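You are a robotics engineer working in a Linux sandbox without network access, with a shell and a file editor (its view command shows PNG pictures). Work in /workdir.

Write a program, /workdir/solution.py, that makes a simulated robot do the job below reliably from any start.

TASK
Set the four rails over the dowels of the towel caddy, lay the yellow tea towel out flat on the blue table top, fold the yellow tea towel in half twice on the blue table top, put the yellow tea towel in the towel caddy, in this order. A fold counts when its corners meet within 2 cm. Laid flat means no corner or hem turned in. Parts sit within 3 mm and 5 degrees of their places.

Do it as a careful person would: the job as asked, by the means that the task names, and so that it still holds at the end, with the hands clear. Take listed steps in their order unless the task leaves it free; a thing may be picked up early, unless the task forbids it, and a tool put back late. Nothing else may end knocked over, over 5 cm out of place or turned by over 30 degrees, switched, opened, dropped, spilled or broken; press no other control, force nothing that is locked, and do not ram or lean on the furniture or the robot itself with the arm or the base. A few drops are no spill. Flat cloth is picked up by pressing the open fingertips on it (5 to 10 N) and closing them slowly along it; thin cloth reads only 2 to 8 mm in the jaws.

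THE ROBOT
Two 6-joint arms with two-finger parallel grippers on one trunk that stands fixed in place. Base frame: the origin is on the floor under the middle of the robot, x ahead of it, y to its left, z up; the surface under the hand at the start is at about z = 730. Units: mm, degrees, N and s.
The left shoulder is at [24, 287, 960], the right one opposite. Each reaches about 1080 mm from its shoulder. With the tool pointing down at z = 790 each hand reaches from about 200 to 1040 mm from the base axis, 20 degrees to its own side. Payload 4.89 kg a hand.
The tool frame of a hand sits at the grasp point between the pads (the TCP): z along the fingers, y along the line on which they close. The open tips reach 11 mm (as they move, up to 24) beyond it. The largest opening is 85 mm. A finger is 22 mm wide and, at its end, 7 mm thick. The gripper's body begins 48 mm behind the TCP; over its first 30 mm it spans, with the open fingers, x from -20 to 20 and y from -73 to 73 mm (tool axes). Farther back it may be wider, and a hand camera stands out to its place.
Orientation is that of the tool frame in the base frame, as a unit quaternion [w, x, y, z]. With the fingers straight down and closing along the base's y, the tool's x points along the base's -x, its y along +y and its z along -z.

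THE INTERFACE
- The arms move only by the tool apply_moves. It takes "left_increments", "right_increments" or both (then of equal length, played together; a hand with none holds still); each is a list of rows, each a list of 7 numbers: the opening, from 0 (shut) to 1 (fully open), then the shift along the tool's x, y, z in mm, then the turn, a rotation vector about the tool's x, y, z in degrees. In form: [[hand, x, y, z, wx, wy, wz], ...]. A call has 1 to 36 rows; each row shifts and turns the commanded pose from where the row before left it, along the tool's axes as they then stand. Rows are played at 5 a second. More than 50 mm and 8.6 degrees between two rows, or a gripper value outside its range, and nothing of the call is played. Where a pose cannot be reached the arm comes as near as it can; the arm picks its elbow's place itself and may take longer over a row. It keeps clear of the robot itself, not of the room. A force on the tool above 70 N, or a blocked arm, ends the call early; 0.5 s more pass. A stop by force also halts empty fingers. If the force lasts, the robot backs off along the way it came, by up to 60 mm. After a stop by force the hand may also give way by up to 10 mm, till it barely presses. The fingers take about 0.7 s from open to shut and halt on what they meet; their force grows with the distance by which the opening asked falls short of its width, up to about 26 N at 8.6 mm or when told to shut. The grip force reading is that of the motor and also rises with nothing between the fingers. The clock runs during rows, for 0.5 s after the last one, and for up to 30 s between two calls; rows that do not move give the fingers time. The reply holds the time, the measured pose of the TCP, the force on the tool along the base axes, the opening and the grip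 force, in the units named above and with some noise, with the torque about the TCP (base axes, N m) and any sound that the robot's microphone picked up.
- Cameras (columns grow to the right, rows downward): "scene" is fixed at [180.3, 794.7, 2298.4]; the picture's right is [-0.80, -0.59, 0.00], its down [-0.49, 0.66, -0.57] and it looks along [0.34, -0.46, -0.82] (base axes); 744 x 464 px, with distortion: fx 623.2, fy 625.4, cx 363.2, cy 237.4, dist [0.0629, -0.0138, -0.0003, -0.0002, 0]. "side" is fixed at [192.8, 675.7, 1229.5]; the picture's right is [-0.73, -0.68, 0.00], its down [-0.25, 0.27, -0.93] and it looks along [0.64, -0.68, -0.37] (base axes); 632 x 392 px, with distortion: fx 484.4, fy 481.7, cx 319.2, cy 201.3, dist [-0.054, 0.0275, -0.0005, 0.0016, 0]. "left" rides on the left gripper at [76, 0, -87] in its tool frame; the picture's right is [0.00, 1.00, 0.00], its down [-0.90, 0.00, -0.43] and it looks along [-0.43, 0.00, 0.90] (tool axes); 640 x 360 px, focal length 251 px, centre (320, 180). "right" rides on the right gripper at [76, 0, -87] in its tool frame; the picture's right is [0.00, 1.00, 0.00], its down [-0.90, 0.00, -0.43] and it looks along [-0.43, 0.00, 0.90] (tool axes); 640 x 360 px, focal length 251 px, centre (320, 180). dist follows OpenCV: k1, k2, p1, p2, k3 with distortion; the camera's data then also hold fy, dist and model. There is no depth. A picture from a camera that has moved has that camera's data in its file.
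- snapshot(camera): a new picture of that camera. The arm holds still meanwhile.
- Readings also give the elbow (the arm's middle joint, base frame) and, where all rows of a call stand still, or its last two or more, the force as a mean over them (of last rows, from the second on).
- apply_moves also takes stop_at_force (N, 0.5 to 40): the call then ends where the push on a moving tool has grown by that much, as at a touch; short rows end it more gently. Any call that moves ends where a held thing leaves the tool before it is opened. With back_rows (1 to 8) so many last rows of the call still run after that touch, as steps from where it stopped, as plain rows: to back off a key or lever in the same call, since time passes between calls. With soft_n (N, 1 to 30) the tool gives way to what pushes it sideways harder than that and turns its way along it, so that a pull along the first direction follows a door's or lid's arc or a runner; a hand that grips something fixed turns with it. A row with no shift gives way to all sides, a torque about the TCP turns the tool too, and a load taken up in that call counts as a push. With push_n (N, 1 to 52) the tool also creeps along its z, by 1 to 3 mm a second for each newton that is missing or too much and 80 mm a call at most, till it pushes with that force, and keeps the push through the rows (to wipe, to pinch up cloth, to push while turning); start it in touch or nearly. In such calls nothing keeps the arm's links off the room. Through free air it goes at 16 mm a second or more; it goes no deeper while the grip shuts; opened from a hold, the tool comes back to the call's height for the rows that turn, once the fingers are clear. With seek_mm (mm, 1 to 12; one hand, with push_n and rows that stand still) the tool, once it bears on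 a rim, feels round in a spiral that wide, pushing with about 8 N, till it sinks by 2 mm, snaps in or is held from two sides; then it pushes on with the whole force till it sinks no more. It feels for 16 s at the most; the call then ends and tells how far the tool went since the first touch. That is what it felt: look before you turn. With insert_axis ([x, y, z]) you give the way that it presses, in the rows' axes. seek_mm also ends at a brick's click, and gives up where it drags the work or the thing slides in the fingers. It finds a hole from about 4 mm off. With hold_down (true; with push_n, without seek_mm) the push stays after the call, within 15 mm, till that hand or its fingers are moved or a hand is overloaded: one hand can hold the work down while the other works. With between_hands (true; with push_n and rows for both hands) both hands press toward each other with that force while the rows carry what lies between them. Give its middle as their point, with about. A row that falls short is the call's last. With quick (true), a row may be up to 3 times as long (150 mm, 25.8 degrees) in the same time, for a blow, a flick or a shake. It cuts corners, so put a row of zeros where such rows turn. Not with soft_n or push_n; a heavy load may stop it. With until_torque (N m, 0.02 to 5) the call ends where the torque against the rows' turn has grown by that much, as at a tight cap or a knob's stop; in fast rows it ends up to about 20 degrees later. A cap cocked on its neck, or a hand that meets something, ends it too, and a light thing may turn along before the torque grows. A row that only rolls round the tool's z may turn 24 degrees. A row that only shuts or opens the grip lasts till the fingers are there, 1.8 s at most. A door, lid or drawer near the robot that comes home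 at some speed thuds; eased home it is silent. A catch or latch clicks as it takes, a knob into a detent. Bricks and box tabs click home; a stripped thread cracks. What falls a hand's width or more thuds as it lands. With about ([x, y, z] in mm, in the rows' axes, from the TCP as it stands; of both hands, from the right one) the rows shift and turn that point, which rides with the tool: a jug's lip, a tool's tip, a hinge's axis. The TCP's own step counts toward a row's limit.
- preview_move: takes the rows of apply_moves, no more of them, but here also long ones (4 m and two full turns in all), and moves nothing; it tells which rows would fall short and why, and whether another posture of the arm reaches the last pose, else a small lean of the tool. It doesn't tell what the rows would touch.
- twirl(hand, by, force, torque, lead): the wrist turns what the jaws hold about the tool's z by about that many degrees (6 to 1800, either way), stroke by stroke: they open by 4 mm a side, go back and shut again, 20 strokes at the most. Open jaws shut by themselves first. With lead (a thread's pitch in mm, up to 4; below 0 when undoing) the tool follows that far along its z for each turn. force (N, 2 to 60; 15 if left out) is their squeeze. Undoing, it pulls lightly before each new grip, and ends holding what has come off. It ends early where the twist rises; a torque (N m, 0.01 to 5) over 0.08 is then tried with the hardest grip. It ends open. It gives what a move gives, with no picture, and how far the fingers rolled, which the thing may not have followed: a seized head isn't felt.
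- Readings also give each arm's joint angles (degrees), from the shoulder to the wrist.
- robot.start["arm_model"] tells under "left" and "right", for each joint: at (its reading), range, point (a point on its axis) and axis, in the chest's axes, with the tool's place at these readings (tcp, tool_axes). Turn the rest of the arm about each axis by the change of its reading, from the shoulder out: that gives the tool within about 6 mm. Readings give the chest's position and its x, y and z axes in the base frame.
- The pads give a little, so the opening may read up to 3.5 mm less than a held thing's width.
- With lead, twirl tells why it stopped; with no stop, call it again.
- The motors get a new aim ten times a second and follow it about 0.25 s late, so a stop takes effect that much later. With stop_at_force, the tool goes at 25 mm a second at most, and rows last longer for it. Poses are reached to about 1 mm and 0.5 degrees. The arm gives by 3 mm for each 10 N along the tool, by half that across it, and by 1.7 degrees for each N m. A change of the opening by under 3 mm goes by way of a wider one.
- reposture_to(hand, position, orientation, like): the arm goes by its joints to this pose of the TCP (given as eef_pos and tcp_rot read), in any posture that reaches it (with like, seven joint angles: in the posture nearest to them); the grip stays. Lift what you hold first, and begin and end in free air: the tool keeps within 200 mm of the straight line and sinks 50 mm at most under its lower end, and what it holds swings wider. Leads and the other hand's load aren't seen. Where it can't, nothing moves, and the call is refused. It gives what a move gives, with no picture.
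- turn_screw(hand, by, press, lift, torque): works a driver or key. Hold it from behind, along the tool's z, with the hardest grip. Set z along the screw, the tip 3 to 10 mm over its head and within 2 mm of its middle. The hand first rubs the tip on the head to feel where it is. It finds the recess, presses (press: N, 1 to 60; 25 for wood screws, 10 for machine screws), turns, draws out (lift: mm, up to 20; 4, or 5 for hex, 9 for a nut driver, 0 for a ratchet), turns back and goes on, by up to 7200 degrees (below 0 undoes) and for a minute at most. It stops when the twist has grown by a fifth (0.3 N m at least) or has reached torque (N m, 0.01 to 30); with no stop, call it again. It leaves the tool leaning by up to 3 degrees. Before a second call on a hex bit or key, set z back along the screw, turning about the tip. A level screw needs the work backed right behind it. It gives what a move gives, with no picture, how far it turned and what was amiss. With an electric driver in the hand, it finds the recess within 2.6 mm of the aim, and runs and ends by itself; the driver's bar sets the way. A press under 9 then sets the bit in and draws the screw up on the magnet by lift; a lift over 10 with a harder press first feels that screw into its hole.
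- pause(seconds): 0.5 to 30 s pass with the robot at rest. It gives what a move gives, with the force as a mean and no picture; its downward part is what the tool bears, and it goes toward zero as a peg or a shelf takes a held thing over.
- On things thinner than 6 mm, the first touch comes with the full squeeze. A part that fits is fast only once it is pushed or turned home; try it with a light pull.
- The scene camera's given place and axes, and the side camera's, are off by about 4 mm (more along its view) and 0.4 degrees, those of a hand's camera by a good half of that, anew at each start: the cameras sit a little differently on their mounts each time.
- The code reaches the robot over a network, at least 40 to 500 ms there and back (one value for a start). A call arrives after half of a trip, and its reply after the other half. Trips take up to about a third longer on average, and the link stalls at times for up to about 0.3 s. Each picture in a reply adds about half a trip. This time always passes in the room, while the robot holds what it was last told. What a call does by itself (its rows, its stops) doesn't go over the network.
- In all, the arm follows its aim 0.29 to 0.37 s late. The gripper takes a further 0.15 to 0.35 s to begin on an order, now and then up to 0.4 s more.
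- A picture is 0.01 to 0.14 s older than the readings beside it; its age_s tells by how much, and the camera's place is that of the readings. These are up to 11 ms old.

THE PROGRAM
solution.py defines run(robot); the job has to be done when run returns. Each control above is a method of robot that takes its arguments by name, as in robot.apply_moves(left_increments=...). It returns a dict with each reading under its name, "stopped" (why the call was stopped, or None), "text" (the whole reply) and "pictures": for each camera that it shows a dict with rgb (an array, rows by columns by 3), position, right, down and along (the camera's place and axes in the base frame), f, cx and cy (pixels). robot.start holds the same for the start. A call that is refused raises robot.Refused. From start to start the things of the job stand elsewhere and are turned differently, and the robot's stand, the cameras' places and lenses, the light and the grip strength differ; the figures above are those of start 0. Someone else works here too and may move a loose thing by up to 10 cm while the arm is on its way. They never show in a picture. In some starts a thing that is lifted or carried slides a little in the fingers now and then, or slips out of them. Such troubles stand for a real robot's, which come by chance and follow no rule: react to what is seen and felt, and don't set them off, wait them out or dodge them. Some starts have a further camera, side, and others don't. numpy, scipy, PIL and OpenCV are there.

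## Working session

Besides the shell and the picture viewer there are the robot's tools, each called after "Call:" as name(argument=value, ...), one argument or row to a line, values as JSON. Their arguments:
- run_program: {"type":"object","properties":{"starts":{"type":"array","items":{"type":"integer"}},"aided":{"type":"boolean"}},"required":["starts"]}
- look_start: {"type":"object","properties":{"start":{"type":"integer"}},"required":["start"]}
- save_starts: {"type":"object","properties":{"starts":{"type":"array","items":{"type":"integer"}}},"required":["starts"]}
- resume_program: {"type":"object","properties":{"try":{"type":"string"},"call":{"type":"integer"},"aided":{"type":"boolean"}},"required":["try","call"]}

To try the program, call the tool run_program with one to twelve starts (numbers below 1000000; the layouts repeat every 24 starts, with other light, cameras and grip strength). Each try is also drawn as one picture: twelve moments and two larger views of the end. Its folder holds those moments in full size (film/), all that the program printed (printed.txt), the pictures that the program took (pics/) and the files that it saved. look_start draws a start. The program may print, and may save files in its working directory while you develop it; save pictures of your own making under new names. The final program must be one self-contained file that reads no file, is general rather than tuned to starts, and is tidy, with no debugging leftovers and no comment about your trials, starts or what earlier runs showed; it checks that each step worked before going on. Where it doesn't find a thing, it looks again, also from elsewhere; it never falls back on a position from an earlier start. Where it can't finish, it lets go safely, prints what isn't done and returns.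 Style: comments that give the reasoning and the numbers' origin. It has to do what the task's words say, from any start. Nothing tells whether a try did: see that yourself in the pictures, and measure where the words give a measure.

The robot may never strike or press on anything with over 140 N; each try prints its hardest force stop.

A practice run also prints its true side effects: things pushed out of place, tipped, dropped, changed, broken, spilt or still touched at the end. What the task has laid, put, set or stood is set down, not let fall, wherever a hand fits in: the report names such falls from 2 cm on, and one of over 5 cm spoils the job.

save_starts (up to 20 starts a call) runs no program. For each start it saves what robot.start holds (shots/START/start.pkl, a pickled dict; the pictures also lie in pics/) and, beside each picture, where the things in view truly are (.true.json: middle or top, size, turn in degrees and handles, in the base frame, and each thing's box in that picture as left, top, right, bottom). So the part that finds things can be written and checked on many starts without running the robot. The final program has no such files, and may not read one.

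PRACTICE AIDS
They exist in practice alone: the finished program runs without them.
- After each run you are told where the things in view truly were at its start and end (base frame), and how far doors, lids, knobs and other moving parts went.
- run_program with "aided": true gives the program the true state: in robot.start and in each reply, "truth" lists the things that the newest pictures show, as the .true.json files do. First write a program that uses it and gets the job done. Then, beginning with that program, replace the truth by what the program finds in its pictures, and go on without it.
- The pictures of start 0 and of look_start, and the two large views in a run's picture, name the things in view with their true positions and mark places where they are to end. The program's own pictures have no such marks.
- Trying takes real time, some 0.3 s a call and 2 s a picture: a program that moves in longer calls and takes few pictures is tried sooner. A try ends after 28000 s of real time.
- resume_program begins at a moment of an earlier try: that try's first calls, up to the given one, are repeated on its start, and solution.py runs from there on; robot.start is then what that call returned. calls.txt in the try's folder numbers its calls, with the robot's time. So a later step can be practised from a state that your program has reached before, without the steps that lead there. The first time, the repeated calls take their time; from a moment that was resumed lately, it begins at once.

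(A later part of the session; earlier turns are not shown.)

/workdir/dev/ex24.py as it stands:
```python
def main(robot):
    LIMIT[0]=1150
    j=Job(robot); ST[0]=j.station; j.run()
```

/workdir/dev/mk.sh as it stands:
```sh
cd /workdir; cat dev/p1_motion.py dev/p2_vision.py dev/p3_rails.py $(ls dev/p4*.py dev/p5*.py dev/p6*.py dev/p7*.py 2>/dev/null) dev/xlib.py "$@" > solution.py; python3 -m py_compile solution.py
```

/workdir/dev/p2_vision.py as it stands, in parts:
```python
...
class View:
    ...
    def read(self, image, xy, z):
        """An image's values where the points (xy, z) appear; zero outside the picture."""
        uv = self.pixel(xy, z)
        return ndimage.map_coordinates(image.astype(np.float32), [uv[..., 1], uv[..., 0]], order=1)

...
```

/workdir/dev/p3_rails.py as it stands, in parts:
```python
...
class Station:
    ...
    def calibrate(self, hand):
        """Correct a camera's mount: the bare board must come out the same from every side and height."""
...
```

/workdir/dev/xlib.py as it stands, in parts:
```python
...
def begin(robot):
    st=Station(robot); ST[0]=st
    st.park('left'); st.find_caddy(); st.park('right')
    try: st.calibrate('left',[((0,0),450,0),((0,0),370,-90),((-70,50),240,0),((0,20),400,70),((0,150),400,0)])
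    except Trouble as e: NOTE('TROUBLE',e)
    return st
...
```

```bash
cd /workdir; python3 - <<'E'
import re
s=open('dev/xlib.py').read()
s=s.replace("st.calibrate('left',[((0,0),450,0),((0,0),370,-90),((-70,50),240,0),((0,20),400,70),((0,150),400,0)])","st.calibrate('left')")
open('dev/xlib.py','w').write(s)
E
sed -i 's/1150/1500/' dev/ex24.py; sh dev/mk.sh dev/ex24.py; cat dev/p7_job.py; cat dev/p5_towel.py
```

```text
# ---------------------------------------------------------------- the job

STEPS = ("setting the four rails", "laying the towel out flat", "folding it twice", "putting it in the caddy")


class Job:
    def __init__(self, robot):
        self.station = Station(robot)
        self.rails = Rails(self.station)
        self.cloth = None
        self.open_steps = STEPS

    def work(self):
        for hand in HANDS:
            self.station.calibrate(hand)
        self.rails.run()
        self.open_steps = STEPS[1:]
        NOTE("RAILS", self.station.arms.now["time"])
        self.work_towel()
        self.open_steps = STEPS[:1]
        self.station.find_caddy()
        for side in range(4):
            self.rails.check_seat(slot(self.station.caddy, side))

    def work_towel(self):
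        """A fold that has gone wrong cannot be mended, so the towel is then spread and folded anew."""
        holder = None
        for _ in range(5):
            if holder is None:
                with contextlib.suppress(Trouble):                  # the towel may be lying over the caddy
                    self.station.find_caddy()
                self.cloth = Cloth(self.station)
            flat = Spreader(self.cloth).run(holder)
            NOTE("FLAT", self.station.arms.now["time"])
            folder = Folder(self.cloth)
            try:
                self.open_steps = STEPS[2:]
                packet = folder.fold(flat)
                self.open_steps = STEPS[3:]
                return folder.put_away(packet)
            except Trouble as trouble:
                print("folding:", trouble); NOTE("TROUBLE", str(trouble)[:110])
                holder = self.cloth.recover()
                self.open_steps = STEPS[1:]
        raise Trouble("the folds do not come out right")

    def run(self):
        try:
            self.work()
            print("The rails are set, and the towel lies folded in the caddy."); NOTE("DONE", self.station.arms.now["time"])
        except Trouble as trouble:
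            print("Not done: %s (%s)." % (", ".join(self.open_steps), trouble)); NOTE("GAVE UP", trouble)
            with contextlib.suppress(Trouble):
                self.cloth.put_down() if self.cloth else self.rails.free_hands()
        for hand in HANDS:
            with contextlib.suppress(Trouble):
                self.station.park(hand)


def run(robot):
    Job(robot).run()


# ---------------------------------------------------------------- handling the towel

TIPS = 24.0                            # the shut fingertips end this far beyond the TCP
BITE = 22.0                            # a hanging corner is gripped this far in from its tip
INSET = 18.0                           # a hem is gripped this far from its ends: half a finger, and a margin
LAYER = 0.7                            # the least that a further layer of cloth adds to what the shut jaws read
THINNEST = 0.85                        # shut on nothing, the jaws read less than this
SIDE = {"left": 1, "right": -1}


def pitched(hand, degrees, splay=18.0):
    """Closing along x with the fingers swung forward and the wrist outward.

    Both cameras are on the left of their hands; on the right, the right one would meet the caddy.
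    """
    return turn([0, 1, 0], -degrees) @ facing(-90, SIDE[hand] * splay)


class Cloth:
    """Looking at the towel, gripping it and drawing it along. Places are those of the fingertips."""

    def __init__(self, station):
        self.station, self.arms = station, station.arms
        self.measure_top()

    def measure_top(self):
        self.station.park("right")
        caddy = self.station.caddy
        right = caddy[1] + np.abs(rotation2(caddy[2])[1]) @ BOARD / 2
        middle = np.array([caddy[0], right + 320])
        self.top = Top(self.station.look("left", middle, 600), middle, right)
        self.near, self.right, self.left = self.top.near, self.top.right, self.top.left
        # The towel is spread 40 mm from the caddy: room for a finger, and still in the right hand's reach.
        self.lane = min(self.right + 40 + TOWEL[0] / 2, (self.right + self.left) / 2)
        # Once it is narrower, it is worked on where both hands reach alike.
        self.middle = max(self.right + 185, 180)
        NOTE("top", round(self.near), round(self.right), round(self.left))

    def outline(self, view):
        o = Outline(view, self.top)
        SHOW(view, o)
        return o

    def survey(self):
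        """The whole towel as the left hand sees it, or else as much of it as can be seen."""
        middle = np.array([self.near + 182, self.lane])
        seen = []
        for offset, height, yaw in (((0, 0), 600, 0), ((-60, 0), 600, 0), ((70, 0), 600, 0), ((0, -280), 600, 0), ((0, 120), 600, -90)):
            view = self.station.look("left", middle + offset, height, yaw)
            with contextlib.suppress(Trouble):
                seen.append(self.outline(view))
                if seen[-1].area > 0.06 * TOWEL.prod() and seen[-1].whole:
                    REP(seen[-1])
                    return seen[-1]
        if not seen:
            raise Trouble("the towel is not to be seen")
        REP(max(seen, key=lambda outline: outline.area))
        return max(seen, key=lambda outline: outline.area)

    def reach(self, hand, xy, height, R, axis=None):
        """The waypoint that puts the fingertips `height` over the table at xy, leaning R if it must."""
        tips = at(xy, TABLE + height)
        R = self.arms.lean(hand, tips - TIPS * R[:, 2], R, axis)
        return tips - TIPS * R[:, 2], R

    def tips(self, hand):
        p, R = self.arms.aim[hand]
        return p + TIPS * R[:, 2] - TABLE * UP

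    def span(self):
        return np.linalg.norm(self.tips("left") - self.tips("right"))

    def holds(self, hand, layers=1):
        return self.arms.opening[hand] == 0 and self.arms.width(hand) > THINNEST + (layers - 1) * LAYER

    def carry(self, step=30, left=None, right=None, **options):
        """Move what the hands hold through waypoints (xy, height, orientation)."""
        routes = {h: [self.reach(h, *w) for w in route] for h, route in zip(HANDS, (left, right)) if route}
        stopped = self.arms.follow(routes, step=step, **options)
        # A stop just short of the goal is only the cloth bunching up under the fingers.
        if stopped and any(np.linalg.norm(self.arms.pose(h)[0] - routes[h][-1][0]) > 12 for h in routes):
            raise Trouble("the hands met something")
        if not all(self.holds(h) for h in routes):
            raise Slipped("the towel is not in the fingers")

    def abreast(self, y, span, R, *way, step=25):
        """Carry with the hands side by side through (distance behind the table's edge, height)."""
        self.carry(**{h: [((self.near + x, y + SIDE[h] * span / 2), z, R[h]) for x, z in way] for h in HANDS}, step=step)

    def iron(self, y, span, R, hang, end, height=16, pull=0):
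        """Lay down what hangs between the hands by drawing it up over the table's edge.

        Set down from above, a hem may be tucked under; the edge strokes it out instead. A level `pull`
        at the end makes the held hem lean forward, the way it is to fall.
        """
        rest = hang - pull
        self.abreast(y, span, R, (-28, hang + 15), (-28, rest - 85), (0.37 * rest, 0.5 * rest), (end - pull, height), (end, height), step=20)

    def stretch(self, span):
        """Part the hands until the cloth between them is taut; tells how far apart they got."""
        arms = self.arms
        shift = unit(self.tips("left") - self.tips("right")) * (span - self.span()) / 2
        arms.follow({h: [(arms.aim[h][0] + SIDE[h] * shift,)] for h in HANDS}, step=5, stop_at_force=2.5)
        NOTE("stretch", span, self.span().round(), arms.force("left"), arms.force("right"), [arms.width(h) for h in HANDS])
        if not all(self.holds(h) for h in HANDS):
            raise Slipped("the towel has been pulled out of the fingers")
        return self.span()

    def pinch(self, hand, xy, yaw, opening=50.0):
        """Press the open fingertips on the cloth and shut them slowly along it."""
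        arms = self.arms
        # Both fingers must touch, so the hand may lean about the closing line only.
        p, R = self.reach(hand, xy, 0, facing(yaw), axis=facing(yaw)[:, 1])
        # It turns where it reaches in any posture, which is up to 850 mm from its base.
        out = (p - arms.base[hand])[:2]
        easy = at(p[:2] - unit(out) * max(np.linalg.norm(out) - 850, 0), np.clip(arms.aim[hand][0][2], p[2] + 100, p[2] + 140))
        far_out = np.linalg.norm((arms.aim[hand][0] - arms.base[hand])[:2]) > 900
        arms.follow({hand: [(easy, None if far_out else R, opening), (easy, R)]})
        down = [float(v) for v in R.T @ -UP]
        for force in (7, 9):
            arms.go(hand, p + 45 * UP, R, opening)
            arms.go(hand, p - 20 * UP, step=6, stop_at_force=4)
            arms.follow({hand: [(None, None, opening * k / 3) for k in (3, 2, 1, 0)]}, push_n=force, insert_axis=down)
            with contextlib.suppress(Slipped):
                arms.go(hand, arms.aim[hand][0] + 12 * UP, R)
            NOTE("pinch", hand, np.round(xy), round(yaw), arms.width(hand))
            if self.holds(hand):
                return
            arms.go(hand, opening=opening)
        raise Missed("the pinch took no cloth")

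    def let_go(self, *hands, away=(0, 0), rise=3.0, opening=24.0):
        """Open, and leave sideways first, so that a hem that stands between the fingers is stroked down."""
        arms = self.arms
        arms.follow({h: [(None, None, opening)] + [self.reach(h, self.tips(h)[:2] + away, self.tips(h)[2] + up, arms.aim[h][1]) for up in (rise, 110)]
                     for h in hands}, step=24)

    def draw(self, opening=0.0, **paths):
        """Press the fingertips lightly on the cloth and draw it along a path of (xy, yaw)."""
        arms = self.arms
        # A leaning hand must still push straight down, or it judders and loses the cloth. A call takes one
        # such direction only, so both hands lean alike.
        tilt = arms.tilt_for([(h, at(xy, TABLE + TIPS), yaw) for h, path in paths.items() for xy, yaw in path], most=40)
        down = [float(v) for v in facing(0, tilt).T @ -UP]

        def route(hand, steps, height):
            return [self.reach(hand, xy, height, facing(yaw, tilt)) for xy, yaw in paths[hand][steps]]

        arms.follow({h: [(*route(h, np.s_[:1], 90)[0], opening)] + route(h, np.s_[:1], 30) for h in paths})
        for h in paths:
            arms.follow({h: route(h, np.s_[:1], -25)}, step=6, stop_at_force=3)
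        arms.follow({h: route(h, np.s_[1:], self.tips(h)[2] - 0.5) for h in paths}, step=12, push_n=5, insert_axis=down)
        arms.follow({h: route(h, np.s_[-1:], 90) for h in paths})

    def draw_side(self, ends, inset, x):
        """Press `inset` from the side with these ends, and draw that side to x, square to the table."""
        middle, half = ends.mean(0), np.linalg.norm(ends[0] - ends[1]) / 2
        yaw = heading(ends[0] - ends[1]) - 90
        start = middle + inset * direction(yaw)
        if half > 150:
            self.draw(**{h: [(start + SIDE[h] * (half - 50) * direction(yaw + 90), 0), ((x + inset, self.lane + SIDE[h] * (half - 50)), 0)]
                         for h in HANDS})
        else:
            self.draw(opening=FULL_OPENING, left=[(start, yaw), ((x + inset, max(middle[1], self.right + half + 50)), 0)])

    def at_edge(self, y, width):
        """Where the towel's left and right rim cross the table's edge."""
        points = self.outline(self.station.look("left", np.array([self.near + 30, y]), 260 + width / 3)).points
        bands = [points[np.abs(points[:, 0] - self.near - x) < 12, 1] for x in (20, 90)]
        if min(len(band) for band in bands) < 500 or abs(np.ptp(bands[0]) - width) > 45:
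            raise Missed("the towel does not lie at the table's edge")
        # The part that hangs over is not seen well, so the rims are carried on from farther in.
        first, second = (np.percentile(band, (99.7, 0.3)) for band in bands)
        return dict(zip(HANDS, first + np.clip((first - second) / 2, -7, 7)))

    def take_near_side(self, outline, layers, overhang):
        """Draw the near side out over the table's edge and grip it there, one finger above and one below.

        Unlike a pinch from above this takes every layer and leaves no pleat. Returns the grips' middle and span.
        """
        arms = self.arms
        near = outline.side(-1)
        self.draw_side(near, 60, self.near - overhang)
        ends = self.at_edge(self.lane if layers == 1 else near[:, 1].mean(), np.linalg.norm(near[0] - near[1]))
        NOTE("ends", {h: round(y) for h, y in ends.items()}); TRUTH("edge")

        def lower_tip(hand, back, height, opening):
            R = pitched(hand, 50)
            upward = R[:, 1] * np.sign(R[2, 1])
            beyond = TIPS - 13 * (opening / FULL_OPENING) ** 2
            return at((self.near - back, ends[hand] - SIDE[hand] * INSET), TABLE + height) - beyond * R[:, 2] + opening / 2 * upward, R, opening

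        def move(*way, **options):
            return arms.follow({h: [lower_tip(h, *w) for w in way] for h in HANDS}, **options)

        # The overhang droops, so the lower finger comes up under it close to the edge. Should it catch
        # under the table top, it tries again a little farther out.
        move((45, 90, 74), (45, -44, 74), rest=1)
        for back in (6, 10, 14):
            move((back + 6, -44, 74), (back, -42, 74), step=16)
            if not move((back, -14, 74), (back + 1, 7, 74), step=5, stop_at_force=6):
                move(*[(back + 1, 7, opening) for opening in range(60, -1, -10)], rest=3)
                break
        NOTE("overhang", layers, back, [arms.width(h) for h in HANDS], [arms.force(h) for h in HANDS])
        if not all(self.holds(h, layers) for h in HANDS):
            arms.follow({h: [(None, None, max(arms.opening[h], 30))] + [(arms.aim[h][0] + [-33, 0, up],) for up in (0, 130)] for h in HANDS})
            self.draw_side(np.array([(self.near - overhang, ends[h]) for h in HANDS]), 60, self.near + 20)
            raise Missed("the fingers did not get all of the near side")
        return (ends["left"] + ends["right"]) / 2, ends["left"] - ends["right"] - 2 * INSET

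    def lift_near_side(self, y, span, *way):
        """Go on from that grip through (distance behind the edge, height, pitch), the fingers turning down."""
        self.carry(**{h: [((self.near + x, y + SIDE[h] * span / 2), z, pitched(h, pitch)) for x, z, pitch in ((0, 30, 50), *way)]
                      for h in HANDS}, step=25)

    def recover(self, keep="right"):
        """After trouble: bring the towel over the table, and leave it in one hand at most, which is returned."""
        arms = self.arms
        shut = [h for h in HANDS if arms.opening[h] == 0]
        lifted = any(self.tips(h)[2] > 45 or self.tips(h)[0] < self.near + 10 for h in shut)
        if lifted:
            for h in set(HANDS) - set(shut):
                self.back_off(h)
            with contextlib.suppress(Trouble):
                y = np.clip(np.mean([self.tips(h)[1] for h in shut]), self.lane - 100, self.lane)
                self.carry(**{h: [(self.tips(h)[:2], self.tips(h)[2] + 40, arms.aim[h][1]),
                                  ((self.near + 180, y + SIDE[h] * 130 * (len(shut) - 1)), 330, arms.aim[h][1])] for h in shut})
        holder = next((h for h in (keep, *HANDS) if lifted and self.holds(h)), None)
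        for h in HANDS:
            if h != holder:
                self.back_off(h)
        return holder

    def put_down(self):
        """Leave the towel on the table, however it lies. With the fingers down, what is draped over them slides off."""
        holder = self.recover()
        if holder:
            with contextlib.suppress(Trouble):
                self.carry(**{holder: [((self.near + 130, self.lane - 20), 330, DOWN), ((self.near + 190, self.lane - 60), 35, DOWN)]})
            self.back_off(holder)

    def back_off(self, hand):
        """Open, draw the fingers back out of the cloth and park."""
        arms = self.arms
        with contextlib.suppress(Trouble):
            p, R = arms.aim[hand]
            arms.follow({hand: [(None, None, max(arms.opening[hand], 40)), (p - 60 * R[:, 2] + 10 * UP,)]})
        arms.get_clear(hand, TABLE + 200)
        with contextlib.suppress(Trouble):
            self.station.park(hand)


class Spreader:
    """Lays the towel out flat.

    The lowest point of a hanging towel is a corner, and the lowest under a corner is the opposite one.
    Laid down by those two, it shows the other two as tips, which gives the ends of a long hem.
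    """

    def __init__(self, cloth):
        self.cloth, self.arms, self.station = cloth, cloth.arms, cloth.station
        self.R = {}                            # how each hand is turned while it holds the towel
        self.sides = itertools.cycle((20, -50, 100, -120))      # a heap is tried from another side each time

    def run(self, holder=None):
        """Look, take the step that the towel's state calls for, and look again; returns the flat towel's outline."""
        cloth = self.cloth
        passes = draws = 0
        for attempt in range(24):
            try:
                outline = None if holder else cloth.survey()
                if holder or not self.lies_spread(outline):
                    passes = draws = 0
                    self.lay_by_corners(holder or self.pinch_heap(outline))
                elif outline.rim[:, 0].min() < cloth.near + 4 and draws < 3:
                    draws += 1
                    self.draw_in(outline)
                elif self.lies_flat(outline, ease=max(attempt - 8, 0) / 16):
                    return outline
                elif passes < (3 if outline.box()[2][0] > TOWEL[0] - 22 else 1) and self.near_hem_open(outline):
                    passes, draws = passes + 1, 0
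                    self.lay_by_near_hem(outline)
                else:
                    passes = draws = 0
                    self.lay_by_corners(self.pinch_heap(outline))
                holder = None
                self.station.park("right")
            except Trouble as trouble:
                print("spreading:", str(trouble)[:90], N[0]); NOTE("TROUBLE", str(trouble)[:110])
                # Trouble twice with the towel in hand means that it hangs badly; it is then taken up afresh.
                holder = cloth.put_down() if holder else cloth.recover(keep=HANDS[attempt % 2])
        raise Trouble("the towel does not come to lie flat")

    @staticmethod
    def lies_spread(outline):
        return outline.area > 0.6 * TOWEL.prod() and abs(wrap(outline.box()[1] - 90, 180)) < 25

    @staticmethod
    def lies_flat(outline, ease):
        # The cloth bends in steps of some 30 mm, so a turned-in hem takes that much off its size and a
        # turned-in corner 20 mm off the tip. Blur adds 5 mm to the size and rounds a tip by up to 12,
        # or more in poor light, for which `ease` (0 to 1) allows.
        sized = (np.abs(outline.box()[2] - TOWEL - 5) < 13).all() and (outline.hems() > (0.96 - 0.02 * ease) * TOWEL.repeat(2)).all()
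        return sized and outline.slack() < 22 and outline.bluntness() < 12.5 + 4 * ease

    @staticmethod
    def near_hem_open(outline):
        ends = outline.side(-1)
        return 380 < np.linalg.norm(ends[0] - ends[1]) < 510 and outline.stray(*ends) < 30

    def draw_in(self, outline):
        """Draw a spread towel wholly on to the table, pressing as far from its far hem as it stands being pushed."""
        ahead, left = outline.axes()
        far = (outline.rim @ ahead).max() * ahead + outline.box()[0] @ left * left
        ends = far + np.outer((1, -1), left) * outline.box()[2][0] / 2
        self.cloth.draw_side(ends, -110, max(self.cloth.near + TOWEL[1] + 24, far[0] + 15))

    def pinch_heap(self, outline):
        """Pinch the towel a little inside its rim, where it is in the left hand's easy reach."""
        cloth = self.cloth
        depth = ndimage.distance_transform_edt(outline.mask)[outline.mask] * outline.CELL
        points, middle = outline.points, outline.points.mean(0)
        easy = np.array([cloth.near + 135, cloth.lane - 40])
        cost = 5 * np.abs(depth - 28) - points @ direction(heading(easy - middle) + next(self.sides))
        cost += 10 * np.linalg.norm(points - np.clip(points, (cloth.near + 40, cloth.right + 50), (cloth.near + 330, cloth.left - 40)), axis=1)
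        caddy = self.station.caddy
        cost += 1e4 * (np.abs((np.abs((points - caddy[:2]) @ rotation2(caddy[2])) - BOARD / 2 + RAIL_THICK / 2).max(1)) < 60)      # keep off the rails
        spot = points[np.argmin(cost)]
        cloth.pinch("left", spot, wrap(heading(middle - spot) + 90, 180), opening=45)
        return "left"

    def eye(self, hand, under, yaw):
        """Look at what hangs `under` this xy from 300 mm away and 30 degrees above, so that the blue top lies behind it."""
        view = self.station.look(hand, under + 178 * direction(yaw), 240, yaw, tilt=52)
        mask = self.cloth.top.towel_in(view, 300)
        grips = hanging_corners(view, mask, under, BITE)
        SHOW2(view, mask, grips and grips[0])
        return view.position, grips

    def hang(self, holder, under, height, step=20):
        self.cloth.carry(**{holder: [(under, height, self.R[holder])]}, step=step)

    def find_lowest(self, holder, taker, under, yaw):
        """Bring the lowest corner close over the table and find it in two views; None if they disagree."""
        for tolerance in (30, 30, 45, 60, np.inf):
            first, seen = self.eye(taker, under, yaw - 18)
            too_high = seen[0][2] - TABLE - 85 if seen else 110
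            if seen and abs(too_high) < tolerance:
                break
            height = self.cloth.tips(holder)[2] - too_high
            if not 280 < height < 700:
                raise Trouble("the towel does not hang free")
            self.hang(holder, under, height)
        second, again = self.eye(taker, under, yaw + 18)
        for pair in zip(seen or [], again or []):
            point, miss = crossing((first, second), pair)
            NOTE("tip", point.round(), "miss", round(miss, 1), "length", round(self.cloth.tips(holder)[2] + TABLE - point[2]))
            if miss < 8 and np.linalg.norm(point[:2] - under) < 130 and TABLE + 30 < point[2] < TABLE + 190:
                return point
        return None

    def take_lowest(self, holder, taker):
        """Hang the towel from one hand and grip its lowest corner with the other; returns the drop between them."""
        cloth, arms = self.cloth, self.arms
        under = np.array([cloth.near + 145, cloth.right + (190 if holder == "left" else 140)])
        start = cloth.tips(holder)
        cloth.carry(**{holder: [(start[:2], max(start[2], 300), self.R[holder]), (under, 630, self.R[holder])]}, step=40)
        for swing in (0, 25, -22, 10):
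            yaw = (40 if taker == "right" else -10) + swing
            point = self.find_lowest(holder, taker, under, yaw)
            if point is None:
                continue
            # The camera hangs some 55 mm under the taking hand, and the right one comes over the caddy's rails.
            lift = max(TABLE + (110 if taker == "right" else 75) - point[2], 0)
            if lift > 3:
                self.hang(holder, under, cloth.tips(holder)[2] + lift, step=10)
            R = self.R[taker] = facing(yaw, 65)
            grip = point + lift * UP + 2 * R[:, 2]
            arms.follow({taker: [(grip - 130 * R[:, 2], R), (grip - 60 * R[:, 2],)]})
            arms.go(taker, grip, step=12)
            arms.go(taker, opening=0)
            NOTE("took", taker, arms.width(taker))
            if cloth.holds(taker) and not cloth.holds(taker, layers=8):
                return cloth.tips(holder)[2] + TABLE - grip[2]
            arms.follow({taker: [(None, None, FULL_OPENING), (grip - 130 * R[:, 2],)]})
        raise Trouble("the hanging corner could not be gripped")

    def level(self, taker, drop, span, height):
        """Bring the hands side by side. They part first, or the lower one would come up under the cloth."""
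        cloth = self.cloth
        low = cloth.tips(taker)[2] + 50
        high = low + np.sqrt(max((0.88 * drop) ** 2 - span ** 2, 0))
        cloth.carry(**{h: [((cloth.near + 180, cloth.lane - 30 + SIDE[h] * span / 2), z, self.R[h])
                           for z in (low if h == taker else max(high, height), height)] for h in HANDS})

    def take_diagonal(self, holder):
        """From any hold to two opposite corners in the hands; returns how far apart these are."""
        cloth, arms = self.cloth, self.arms
        self.R[holder] = arms.aim[holder][1]
        for handed in range(4):
            taker = HANDS[holder == "left"]
            drop = self.take_lowest(holder, taker)
            self.level(taker, drop, max(0.6 * drop, 220), 320)
            # The diagonal is 610 mm, less two bites; a long hem would end under 480.
            if handed and drop > 440:
                cloth.abreast(cloth.lane - 30, drop - 70, self.R, (180, 350), step=30)
                if cloth.stretch(600) > 490:
                    return cloth.span()
                cloth.abreast(cloth.lane - 30, 0.6 * drop, self.R, (180, 320), step=30)
            p, R = arms.aim[holder]
            clear = p - 120 * R[:, 2] + 60 * UP
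            arms.follow({holder: [(None, None, 60), (p - 60 * R[:, 2],), (clear, arms.lean(holder, clear, R))]})
            holder = taker
        raise Trouble("two opposite corners were not found")

    def take_long_hem(self, holder):
        """From two opposite corners to the two ends of a long hem; returns how far apart these are."""
        cloth = self.cloth
        span = self.take_diagonal(holder) - 15
        TRUTH("diagonal", "scene")
        self.R = {"left": facing(-50, 30), "right": facing(60, 15)}
        y = cloth.right + 25 + span / 2
        cloth.iron(y, span, self.R, 270, 295, height=50)
        cloth.carry(left=[((cloth.near + 300, y + span / 2), 16, facing(-90, 15))], step=12)
        cloth.let_go("left", away=(0, 35), opening=40)
        # Two flaps now lie one on the other, tips toward the robot. The upper one must be lifted: the lower
        # one would take the other along, draped over its hem. The stripes in the middle tell which is which.
        view = self.station.look("left", np.array([cloth.near + 170, y + 40]), 560)
        flaps = cloth.outline(view)
        if flaps.area < 0.2 * TOWEL.prod():
            raise Trouble("the towel does not lie where it was laid")
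        slant = stripe_slant(view, flaps.points.mean(0) + [10, 0], 45)
        taker = "right" if slant > 0 else "left"
        end = flaps.corner(direction(80))
        ends = {"left": end.tip, "right": cloth.tips("right")[:2]}
        mate = ends[HANDS[taker == "left"]]
        corner = flaps.corner(direction(180 - 25 * SIDE[taker]))
        if np.linalg.norm(corner.tip - mate) < 360:                 # the lower flap's tip; the upper one stands out beside it
            corner = flaps.corner(SIDE[taker] * across(unit(ends[taker] - corner.tip)))
        apart = np.linalg.norm(corner.tip - mate)
        NOTE("flap slant", round(slant, 2), taker, corner.tip.round(), round(apart), round(heading(corner.inward))); TRUTH("flaps")
        if corner.tip[0] > cloth.near + 200 or not 360 < apart < 530:
            raise Trouble("the other end of the long hem does not lie open")
        if taker == "right":
            cloth.pinch("left", end.tip + 35 * end.inward, -90, opening=60)
            cloth.let_go("right", opening=40)
        cloth.pinch(taker, corner.tip + 32 * corner.inward, wrap(heading(corner.inward), 180) - 90)
        self.R["left"] = pitched("left", 0)
        self.R[taker] = pitched(taker, 0)
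        cloth.abreast(cloth.lane, 300, self.R, (200, 200))
        cloth.abreast(cloth.lane, 370, self.R, (180, 420))
        span = cloth.stretch(500)
        TRUTH("hem", "scene")
        if not 380 < span < 490:
            raise Trouble("the hands do not hold the two ends of a long hem")
        return span

    def lay_by_corners(self, holder):
        cloth = self.cloth
        span = self.take_long_hem(holder) - 8
        # The right camera passes over the caddy's rails, so the hands stay up.
        cloth.iron(cloth.lane, span, self.R, TOWEL[1] - BITE, 290, height=40, pull=50)
        cloth.let_go(*HANDS, away=(25, 0), opening=40)

    def lay_by_near_hem(self, outline):
        """Turn the towel over by its near hem: what was turned in at the far one hangs free and falls open."""
        cloth = self.cloth
        y, span = cloth.take_near_side(outline, layers=1, overhang=18)
        cloth.lift_near_side(y, span, (-28, 130, 35), (-28, 260, 10), (-28, 370, 0))
        TRUTH("hung", "scene")
        # It is let go with 50 mm still over the edge: farther in, the right hand runs out of reach.
        cloth.iron(cloth.lane, span, {h: pitched(h, 0) for h in HANDS}, TOWEL[1] - 10, 278, height=17, pull=50)
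        cloth.let_go(*HANDS, away=(42, 0), rise=-2, opening=20)
```

Call:
run_program(
  starts=[61,63,65,66,67,69,71,72,73,76,78,79],
  aided=true,
)

```text
start 61: the program ran to its end; ended at 674 s after 324 calls; force stops 0; side effects: none; picture: runs/055_start61/film.png
truly, at the start (base frame, mm): caddy rail middle [796.0, -277.0, 750.0], turned -2.0 degrees; caddy rail middle [745.0, -375.0, 750.0], turned -3.0 degrees; caddy rail middle [810.0, -539.0, 750.0], turned 179.0 degrees; caddy rail middle [727.0, -496.0, 750.0], turned 5.0 degrees; yellow tea towel middle [863.0, 241.0, 753.0], its own corners [[947.0, 294.0, 734.0], [935.0, 163.0, 734.0], [870.0, 224.0, 777.0], [851.0, 364.0, 731.0]], 24% lying open; blue table top top [860.0, 10.0, 730.0], turned -90.0 degrees; towel caddy top [785.0, -125.0, 742.0], turned -90.0 degrees; towel caddy middle [785.0, -125.0, 743.0], turned -90.0 degrees
truly, at the end (base frame, mm): caddy rail middle [935.0, -125.0, 762.0], turned 90.0 degrees; caddy rail middle [634.0, -125.0, 762.0], turned 90.0 degrees; caddy rail middle [784.0, -241.0, 762.0], turned -180.0 degrees; caddy rail middle [785.0, -9.0, 762.0], turned 0.0 degrees; yellow tea towel middle [781.0, -129.0, 746.0], its own corners [[904.0, -216.0, 745.0], [887.0, -215.0, 747.0], [891.0, -216.0, 752.0], [904.0, -215.0, 743.0]], 27% lying open; blue table top top [860.0, 10.0, 730.0], turned -90.0 degrees; towel caddy top [784.0, -125.0, 742.0], turned -90.0 degrees
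rails: the rail has left the fingers 104
The rails are set, and the towel lies folded in the caddy.

start 63: the program ran to its end; ended at 1502 s after 714 calls; force stops 0; side effects: none; picture: runs/055_start63/film.png
truly, at the start (base frame, mm): caddy rail middle [765.0, -386.0, 750.0], turned -178.0 degrees; caddy rail middle [839.0, -451.0, 750.0], turned -1.0 degrees; caddy rail middle [811.0, -638.0, 750.0], turned -145.0 degrees; caddy rail middle [820.0, -512.0, 750.0], turned -11.0 degrees; yellow tea towel middle [818.0, 129.0, 754.0], its own corners [[893.0, 180.0, 731.0], [889.0, 58.0, 733.0], [843.0, 79.0, 790.0], [816.0, 227.0, 731.0]], 21% lying open; blue table top top [860.0, -90.0, 730.0], turned -90.0 degrees; towel caddy top [785.0, -225.0, 742.0], turned -90.0 degrees; towel caddy middle [785.0, -225.0, 743.0], turned -90.0 degrees
truly, at the end (base frame, mm): caddy rail middle [935.0, -228.0, 762.0], turned -90.0 degrees; caddy rail middle [635.0, -226.0, 762.0], turned 90.0 degrees; caddy rail middle [784.0, -343.0, 762.0], turned -180.0 degrees; caddy rail middle [785.0, -111.0, 762.0], turned 0.0 degrees; yellow tea towel middle [744.0, 183.0, 731.0], its own corners [[577.0, 436.0, 729.0], [572.0, -59.0, 735.0], [860.0, -61.0, 744.0], [836.0, 396.0, 735.0]], 89% lying open; blue table top top [860.0, -90.0, 730.0], turned -90.0 degrees; towel caddy top [784.0, -227.0, 742.0], turned -90.0 degrees; towel caddy middle [784.0, -227.0, 743.0], turned -90.0 degrees
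spreading: left hand out of reach, approached as far as the arm can: row 2 (row 2: the arm would meet 268
spreading: the fingers did not get all of the near side 317
spreading: the towel is not in the fingers 332
spreading: left hand out of reach, approached as far as the arm can: row 2 (row 2: the arm would meet 525
folding: the towel's corners do not meet

start 65: the program ran to its end; ended at 1180 s after 475 calls; force stops 0; side effects: none; picture: runs/055_start65/film.png
truly, at the start (base frame, mm): caddy rail middle [738.0, -478.0, 750.0], turned 12.0 degrees; caddy rail middle [777.0, -329.0, 750.0], turned 9.0 degrees; caddy rail middle [818.0, -383.0, 750.0], turned 0.0 degrees; caddy rail middle [857.0, -416.0, 750.0], turned -179.0 degrees; yellow tea towel middle [829.0, 279.0, 752.0], its own corners [[897.0, 335.0, 731.0], [902.0, 214.0, 732.0], [834.0, 225.0, 807.0], [799.0, 403.0, 731.0]], 22% lying open; blue table top top [860.0, 10.0, 730.0], turned -90.0 degrees; towel caddy top [785.0, -125.0, 742.0], turned -90.0 degrees; towel caddy middle [785.0, -125.0, 743.0], turned -90.0 degrees
truly, at the end (base frame, mm): caddy rail middle [784.0, -240.0, 762.0], turned 0.0 degrees; caddy rail middle [934.0, -124.0, 762.0], turned 90.0 degrees; caddy rail middle [633.0, -124.0, 762.0], turned 90.0 degrees; caddy rail middle [783.0, -8.0, 762.0], turned -179.0 degrees; yellow tea towel middle [789.0, -132.0, 746.0], its own corners [[913.0, -208.0, 743.0], [911.0, -209.0, 756.0], [911.0, -209.0, 746.0], [911.0, -210.0, 744.0]], 26% lying open; blue table top top [860.0, 10.0, 730.0], turned -90.0 degrees; towel caddy top [783.0, -124.0, 742.0], turned -90.0 degrees
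rails: the rail has slid too far in the fingers 88
spreading: two opposite corners were not found 285
The rails are set, and the towel lies folded in the caddy.

start 66: the program ran to its end; ended at 1215 s after 556 calls; force stops 0; side effects: none; picture: runs/055_start66/film.png
truly, at the start (base frame, mm): caddy rail middle [763.0, -190.0, 750.0], turned 6.0 degrees; caddy rail middle [807.0, -246.0, 750.0], turned -6.0 degrees; caddy rail middle [823.0, -428.0, 750.0], turned -171.0 degrees; caddy rail middle [738.0, -327.0, 750.0], turned 18.0 degrees; yellow tea towel middle [785.0, 436.0, 754.0], its own corners [[846.0, 504.0, 731.0], [864.0, 382.0, 733.0], [797.0, 376.0, 812.0], [739.0, 549.0, 731.0]], 22% lying open; blue table top top [860.0, 110.0, 730.0], turned -90.0 degrees; towel caddy top [785.0, -25.0, 742.0], turned -90.0 degrees; towel caddy middle [785.0, -25.0, 743.0], turned -90.0 degrees
truly, at the end (base frame, mm): caddy rail middle [935.0, -26.0, 762.0], turned 90.0 degrees; caddy rail middle [635.0, -25.0, 762.0], turned 90.0 degrees; caddy rail middle [785.0, -141.0, 762.0], turned -180.0 degrees; caddy rail middle [785.0, 90.0, 762.0], turned 0.0 degrees; yellow tea towel middle [781.0, -27.0, 747.0], its own corners [[840.0, -15.0, 743.0], [896.0, -108.0, 756.0], [901.0, -108.0, 745.0], [902.0, -110.0, 743.0]], 26% lying open; blue table top top [860.0, 110.0, 730.0], turned -90.0 degrees; towel caddy top [785.0, -25.0, 742.0], turned -90.0 degrees; tea towel middle [350.0, -768.0, 915.0], its own corners [[191.0, -643.0, 913.0], [193.0, -648.0, 915.0], [199.0, -647.0, 916.0], [204.0, -648.0, 918.0]], 26% lying open
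rails: stopped in row 15 (right hand): the held thing left the tool; the commanded pose is now th 43
rails: stopped in row 13 (right hand): the held thing left the tool; the commanded pose is now th 152
spreading: the fingers did not get all of the near side 290
spreading: the towel does not lie at the table's edge 315
spreading: the fingers did not get all of the near side 353
The rails are set, and the towel lies folded in the caddy.

start 67: the program ran to its end; ended at 756 s after 369 calls; force stops 0; side effects: none; picture: runs/055_start67/film.png
truly, at the start (base frame, mm): caddy rail middle [785.0, -220.0, 750.0], turned 4.0 degrees; caddy rail middle [753.0, -463.0, 750.0], turned -17.0 degrees; caddy rail middle [834.0, -307.0, 750.0], turned 8.0 degrees; caddy rail middle [868.0, -385.0, 750.0], turned -178.0 degrees; yellow tea towel middle [844.0, 374.0, 753.0], its own corners [[910.0, 443.0, 731.0], [926.0, 321.0, 733.0], [854.0, 331.0, 805.0], [834.0, 475.0, 737.0]], 22% lying open; blue table top top [860.0, 110.0, 730.0], turned -90.0 degrees; towel caddy top [785.0, -25.0, 742.0], turned -90.0 degrees; tea towel middle [350.0, -768.0, 915.0], its own corners [[191.0, -643.0, 913.0], [193.0, -648.0, 915.0], [199.0, -647.0, 916.0], [204.0, -648.0, 918.0]], 26% lying open; top left unit drawer middle [270.0, -856.0, 776.0], slid to 0.0 (shut 0.0, open 600.0); towel caddy middle [785.0, -25.0, 743.0], turned -90.0 degrees
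truly, at the end (base frame, mm): caddy rail middle [935.0, -27.0, 762.0], turned 90.0 degrees; caddy rail middle [785.0, -142.0, 762.0], turned 0.0 degrees; caddy rail middle [635.0, -27.0, 762.0], turned 90.0 degrees; caddy rail middle [784.0, 90.0, 762.0], turned -180.0 degrees; yellow tea towel middle [790.0, -35.0, 746.0], its own corners [[914.0, -108.0, 746.0], [914.0, -110.0, 745.0], [913.0, -108.0, 743.0], [915.0, -107.0, 748.0]], 26% lying open; blue table top top [860.0, 110.0, 730.0], turned -90.0 degrees; towel caddy top [785.0, -27.0, 742.0], turned -90.0 degrees; tea towel middle [350.0, -768.0, 915.0], its own corners [[191.0, -643.0, 913.0], [193.0, -648.0, 915.0], [199.0, -647.0, 916.0], [204.0, -648.0, 918.0]], 26% lying open
truly, parts that move: top left unit drawer slides from 0 (shut) to 600 (open) mm: 0 at the start, 0 to 0 on the way, 0 at the end
spreading: stopped in row 4 (right hand): the held thing left the tool; the commanded pose is now the 198
The rails are set, and the towel lies folded in the caddy.

start 69: the program ran to its end; ended at 894 s after 408 calls; force stops 0; side effects: none; picture: runs/055_start69/film.png
truly, at the start (base frame, mm): caddy rail middle [749.0, -291.0, 750.0], turned -2.0 degrees; caddy rail middle [805.0, -337.0, 750.0], turned 3.0 degrees; caddy rail middle [723.0, -548.0, 750.0], turned 158.0 degrees; caddy rail middle [911.0, -449.0, 750.0], turned 178.0 degrees; yellow tea towel middle [827.0, 257.0, 750.0], its own corners [[908.0, 308.0, 731.0], [878.0, 177.0, 732.0], [846.0, 201.0, 786.0], [829.0, 373.0, 731.0]], 22% lying open; blue table top top [860.0, 10.0, 730.0], turned -90.0 degrees; towel caddy top [785.0, -125.0, 742.0], turned -90.0 degrees; towel caddy middle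 [785.0, -125.0, 743.0], turned -90.0 degrees
truly, at the end (base frame, mm): caddy rail middle [934.0, -126.0, 762.0], turned 90.0 degrees; caddy rail middle [634.0, -129.0, 762.0], turned 91.0 degrees; caddy rail middle [785.0, -243.0, 762.0], turned -179.0 degrees; caddy rail middle [783.0, -10.0, 762.0], turned -179.0 degrees; yellow tea towel middle [796.0, -130.0, 746.0], its own corners [[912.0, -214.0, 743.0], [915.0, -210.0, 754.0], [913.0, -210.0, 748.0], [915.0, -213.0, 744.0]], 27% lying open; blue table top top [860.0, 10.0, 730.0], turned -90.0 degrees; towel caddy top [784.0, -127.0, 742.0], turned -89.0 degrees
rails: stopped in row 17 (right hand): the held thing left the tool; the commanded pose is now th 71
rails: stopped in row 11 (right hand): the held thing left the tool; the commanded pose is now th 112
The rails are set, and the towel lies folded in the caddy.

start 71: the program ran to its end; ended at 809 s after 355 calls; force stops 0; side effects: none; picture: runs/055_start71/film.png
truly, at the start (base frame, mm): caddy rail middle [703.0, -289.0, 750.0], turned 5.0 degrees; caddy rail middle [834.0, -378.0, 750.0], turned -4.0 degrees; caddy rail middle [814.0, -427.0, 750.0], turned 0.0 degrees; caddy rail middle [712.0, -541.0, 750.0], turned 27.0 degrees; yellow tea towel middle [846.0, 285.0, 754.0], its own corners [[932.0, 323.0, 731.0], [909.0, 204.0, 731.0], [843.0, 224.0, 805.0], [856.0, 380.0, 733.0]], 21% lying open; blue table top top [860.0, 10.0, 730.0], turned -90.0 degrees; towel caddy top [785.0, -125.0, 742.0], turned -90.0 degrees; towel caddy middle [785.0, -125.0, 743.0], turned -90.0 degrees
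truly, at the end (base frame, mm): caddy rail middle [935.0, -125.0, 762.0], turned -90.0 degrees; caddy rail middle [635.0, -125.0, 762.0], turned 90.0 degrees; caddy rail middle [784.0, -9.0, 762.0], turned 0.0 degrees; caddy rail middle [786.0, -241.0, 762.0], turned 0.0 degrees; yellow tea towel middle [781.0, -129.0, 746.0], its own corners [[899.0, -215.0, 743.0], [896.0, -212.0, 752.0], [900.0, -215.0, 747.0], [898.0, -214.0, 745.0]], 26% lying open; blue table top top [860.0, 10.0, 730.0], turned -90.0 degrees; towel caddy top [785.0, -125.0, 742.0], turned -90.0 degrees
rails: stopped in row 1 (right hand): the held thing left the tool; the commanded pose is now the 44
rails: right hand out of reach, approached as far as the arm can: row 12 (row 12: joint 6 at its  58
The rails are set, and the towel lies folded in the caddy.

start 72: the program ran to its end; ended at 699 s after 316 calls; force stops 0; side effects: none; picture: runs/055_start72/film.png
truly, at the start (base frame, mm): caddy rail middle [716.0, -274.0, 750.0], turned -1.0 degrees; caddy rail middle [779.0, -323.0, 750.0], turned -6.0 degrees; caddy rail middle [769.0, -376.0, 750.0], turned -2.0 degrees; caddy rail middle [830.0, -499.0, 750.0], turned -11.0 degrees; yellow tea towel middle [859.0, 268.0, 754.0], its own corners [[905.0, 351.0, 733.0], [953.0, 242.0, 733.0], [889.0, 236.0, 793.0], [831.0, 342.0, 754.0]], 21% lying open; blue table top top [860.0, 10.0, 730.0], turned -90.0 degrees; towel caddy top [785.0, -125.0, 742.0], turned -90.0 degrees; towel caddy middle [785.0, -125.0, 743.0], turned -90.0 degrees
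truly, at the end (base frame, mm): caddy rail middle [934.0, -124.0, 762.0], turned 90.0 degrees; caddy rail middle [634.0, -125.0, 762.0], turned 90.0 degrees; caddy rail middle [784.0, -9.0, 762.0], turned 0.0 degrees; caddy rail middle [783.0, -241.0, 762.0], turned 0.0 degrees; yellow tea towel middle [789.0, -130.0, 746.0], its own corners [[907.0, -211.0, 746.0], [908.0, -211.0, 744.0], [909.0, -210.0, 743.0], [912.0, -210.0, 748.0]], 25% lying open; blue table top top [860.0, 10.0, 730.0], turned -90.0 degrees; towel caddy top [784.0, -125.0, 742.0], turned -90.0 degrees
The rails are set, and the towel lies folded in the caddy.

start 73: the program ran to its end; ended at 664 s after 324 calls; force stops 0; side effects: none; picture: runs/055_start73/film.png
truly, at the start (base frame, mm): caddy rail middle [797.0, -193.0, 750.0], turned 0.0 degrees; caddy rail middle [757.0, -230.0, 750.0], turned -2.0 degrees; caddy rail middle [775.0, -413.0, 750.0], turned -39.0 degrees; caddy rail middle [794.0, -295.0, 750.0], turned -1.0 degrees; yellow tea towel middle [823.0, 409.0, 753.0], its own corners [[873.0, 494.0, 731.0], [917.0, 377.0, 732.0], [849.0, 350.0, 805.0], [769.0, 504.0, 731.0]], 23% lying open; blue table top top [860.0, 110.0, 730.0], turned -90.0 degrees; towel caddy top [785.0, -25.0, 742.0], turned -90.0 degrees; towel caddy middle [785.0, -25.0, 743.0], turned -90.0 degrees; caddy leaflet middle [1044.0, -80.0, 870.0], turned -90.0 degrees
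truly, at the end (base frame, mm): caddy rail middle [935.0, -23.0, 762.0], turned 90.0 degrees; caddy rail middle [634.0, -24.0, 762.0], turned 90.0 degrees; caddy rail middle [784.0, -140.0, 762.0], turned 0.0 degrees; caddy rail middle [785.0, 92.0, 762.0], turned 0.0 degrees; yellow tea towel middle [782.0, -28.0, 746.0], its own corners [[903.0, -110.0, 743.0], [899.0, -106.0, 753.0], [903.0, -109.0, 747.0], [899.0, -112.0, 745.0]], 26% lying open; blue table top top [860.0, 110.0, 730.0], turned -90.0 degrees; towel caddy top [785.0, -24.0, 742.0], turned -90.0 degrees; tea towel middle [350.0, -768.0, 915.0], its own corners [[191.0, -643.0, 913.0], [193.0, -648.0, 915.0], [199.0, -647.0, 916.0], [204.0, -648.0, 918.0]], 26% lying open
The rails are set, and the towel lies folded in the caddy.

start 76: the program ran to its end; ended at 727 s after 330 calls; force stops 0; side effects: none; picture: runs/055_start76/film.png
truly, at the start (base frame, mm): caddy rail middle [730.0, -300.0, 750.0], turned -1.0 degrees; caddy rail middle [717.0, -343.0, 750.0], turned -2.0 degrees; caddy rail middle [775.0, -382.0, 750.0], turned 0.0 degrees; caddy rail middle [799.0, -451.0, 750.0], turned 9.0 degrees; yellow tea towel middle [811.0, 307.0, 754.0], its own corners [[888.0, 382.0, 731.0], [885.0, 245.0, 731.0], [824.0, 245.0, 803.0], [783.0, 405.0, 731.0]], 22% lying open; blue table top top [860.0, 10.0, 730.0], turned -90.0 degrees; towel caddy top [785.0, -125.0, 742.0], turned -90.0 degrees
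truly, at the end (base frame, mm): caddy rail middle [936.0, -127.0, 762.0], turned 90.0 degrees; caddy rail middle [636.0, -126.0, 762.0], turned 90.0 degrees; caddy rail middle [786.0, -10.0, 762.0], turned 0.0 degrees; caddy rail middle [786.0, -242.0, 762.0], turned 0.0 degrees; yellow tea towel middle [784.0, -130.0, 746.0], its own corners [[902.0, -216.0, 743.0], [900.0, -209.0, 751.0], [902.0, -212.0, 747.0], [900.0, -214.0, 746.0]], 27% lying open; blue table top top [860.0, 10.0, 730.0], turned -90.0 degrees; towel caddy top [786.0, -127.0, 742.0], turned -90.0 degrees
The rails are set, and the towel lies folded in the caddy.

start 78: the program ran to its end; ended at 716 s after 330 calls; force stops 0; side effects: none; picture: runs/055_start78/film.png
truly, at the start (base frame, mm): caddy rail middle [724.0, -284.0, 750.0], turned 1.0 degrees; caddy rail middle [775.0, -337.0, 750.0], turned -6.0 degrees; caddy rail middle [831.0, -519.0, 750.0], turned -16.0 degrees; caddy rail middle [728.0, -422.0, 750.0], turned -179.0 degrees; yellow tea towel middle [826.0, 244.0, 753.0], its own corners [[912.0, 294.0, 731.0], [894.0, 168.0, 732.0], [830.0, 199.0, 795.0], [841.0, 345.0, 747.0]], 22% lying open; blue table top top [860.0, 10.0, 730.0], turned -90.0 degrees; towel caddy top [785.0, -125.0, 742.0], turned -90.0 degrees; towel caddy middle [785.0, -125.0, 743.0], turned -90.0 degrees
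truly, at the end (base frame, mm): caddy rail middle [936.0, -128.0, 762.0], turned 90.0 degrees; caddy rail middle [636.0, -129.0, 762.0], turned 90.0 degrees; caddy rail middle [785.0, -245.0, 762.0], turned 0.0 degrees; caddy rail middle [785.0, -13.0, 762.0], turned -180.0 degrees; yellow tea towel middle [790.0, -135.0, 745.0], its own corners [[910.0, -212.0, 747.0], [916.0, -208.0, 743.0], [912.0, -209.0, 745.0], [911.0, -213.0, 745.0]], 26% lying open; blue table top top [860.0, 10.0, 730.0], turned -90.0 degrees; towel caddy top [785.0, -129.0, 742.0], turned -90.0 degrees
The rails are set, and the towel lies folded in the caddy.

start 79: the program ran to its end; ended at 695 s after 330 calls; force stops 0; side effects: none; picture: runs/055_start79/film.png
truly, at the start (base frame, mm): caddy rail middle [750.0, -297.0, 750.0], turned 0.0 degrees; caddy rail middle [737.0, -444.0, 750.0], turned -11.0 degrees; caddy rail middle [799.0, -368.0, 750.0], turned -1.0 degrees; caddy rail middle [776.0, -545.0, 750.0], turned 159.0 degrees; yellow tea towel middle [736.0, 253.0, 754.0], its own corners [[816.0, 306.0, 731.0], [786.0, 169.0, 734.0], [709.0, 203.0, 818.0], [745.0, 370.0, 737.0]], 21% lying open; blue table top top [860.0, 10.0, 730.0], turned -90.0 degrees; towel caddy top [785.0, -125.0, 742.0], turned -90.0 degrees; towel caddy middle [785.0, -125.0, 743.0], turned -90.0 degrees; caddy leaflet middle [1044.0, -201.0, 870.0], turned -89.0 degrees
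truly, at the end (base frame, mm): caddy rail middle [937.0, -129.0, 762.0], turned 90.0 degrees; caddy rail middle [786.0, -13.0, 762.0], turned 0.0 degrees; caddy rail middle [637.0, -128.0, 762.0], turned 90.0 degrees; caddy rail middle [786.0, -246.0, 762.0], turned 180.0 degrees; yellow tea towel middle [781.0, -135.0, 746.0], its own corners [[910.0, -207.0, 745.0], [886.0, -225.0, 743.0], [891.0, -218.0, 750.0], [916.0, -208.0, 743.0]], 27% lying open; blue table top top [860.0, 10.0, 730.0], turned -90.0 degrees; towel caddy top [787.0, -129.0, 742.0], turned -90.0 degrees
rails: stopped in row 7 (right hand): the held thing left the tool; the commanded pose is now the 42
The rails are set, and the towel lies folded in the caddy.
```

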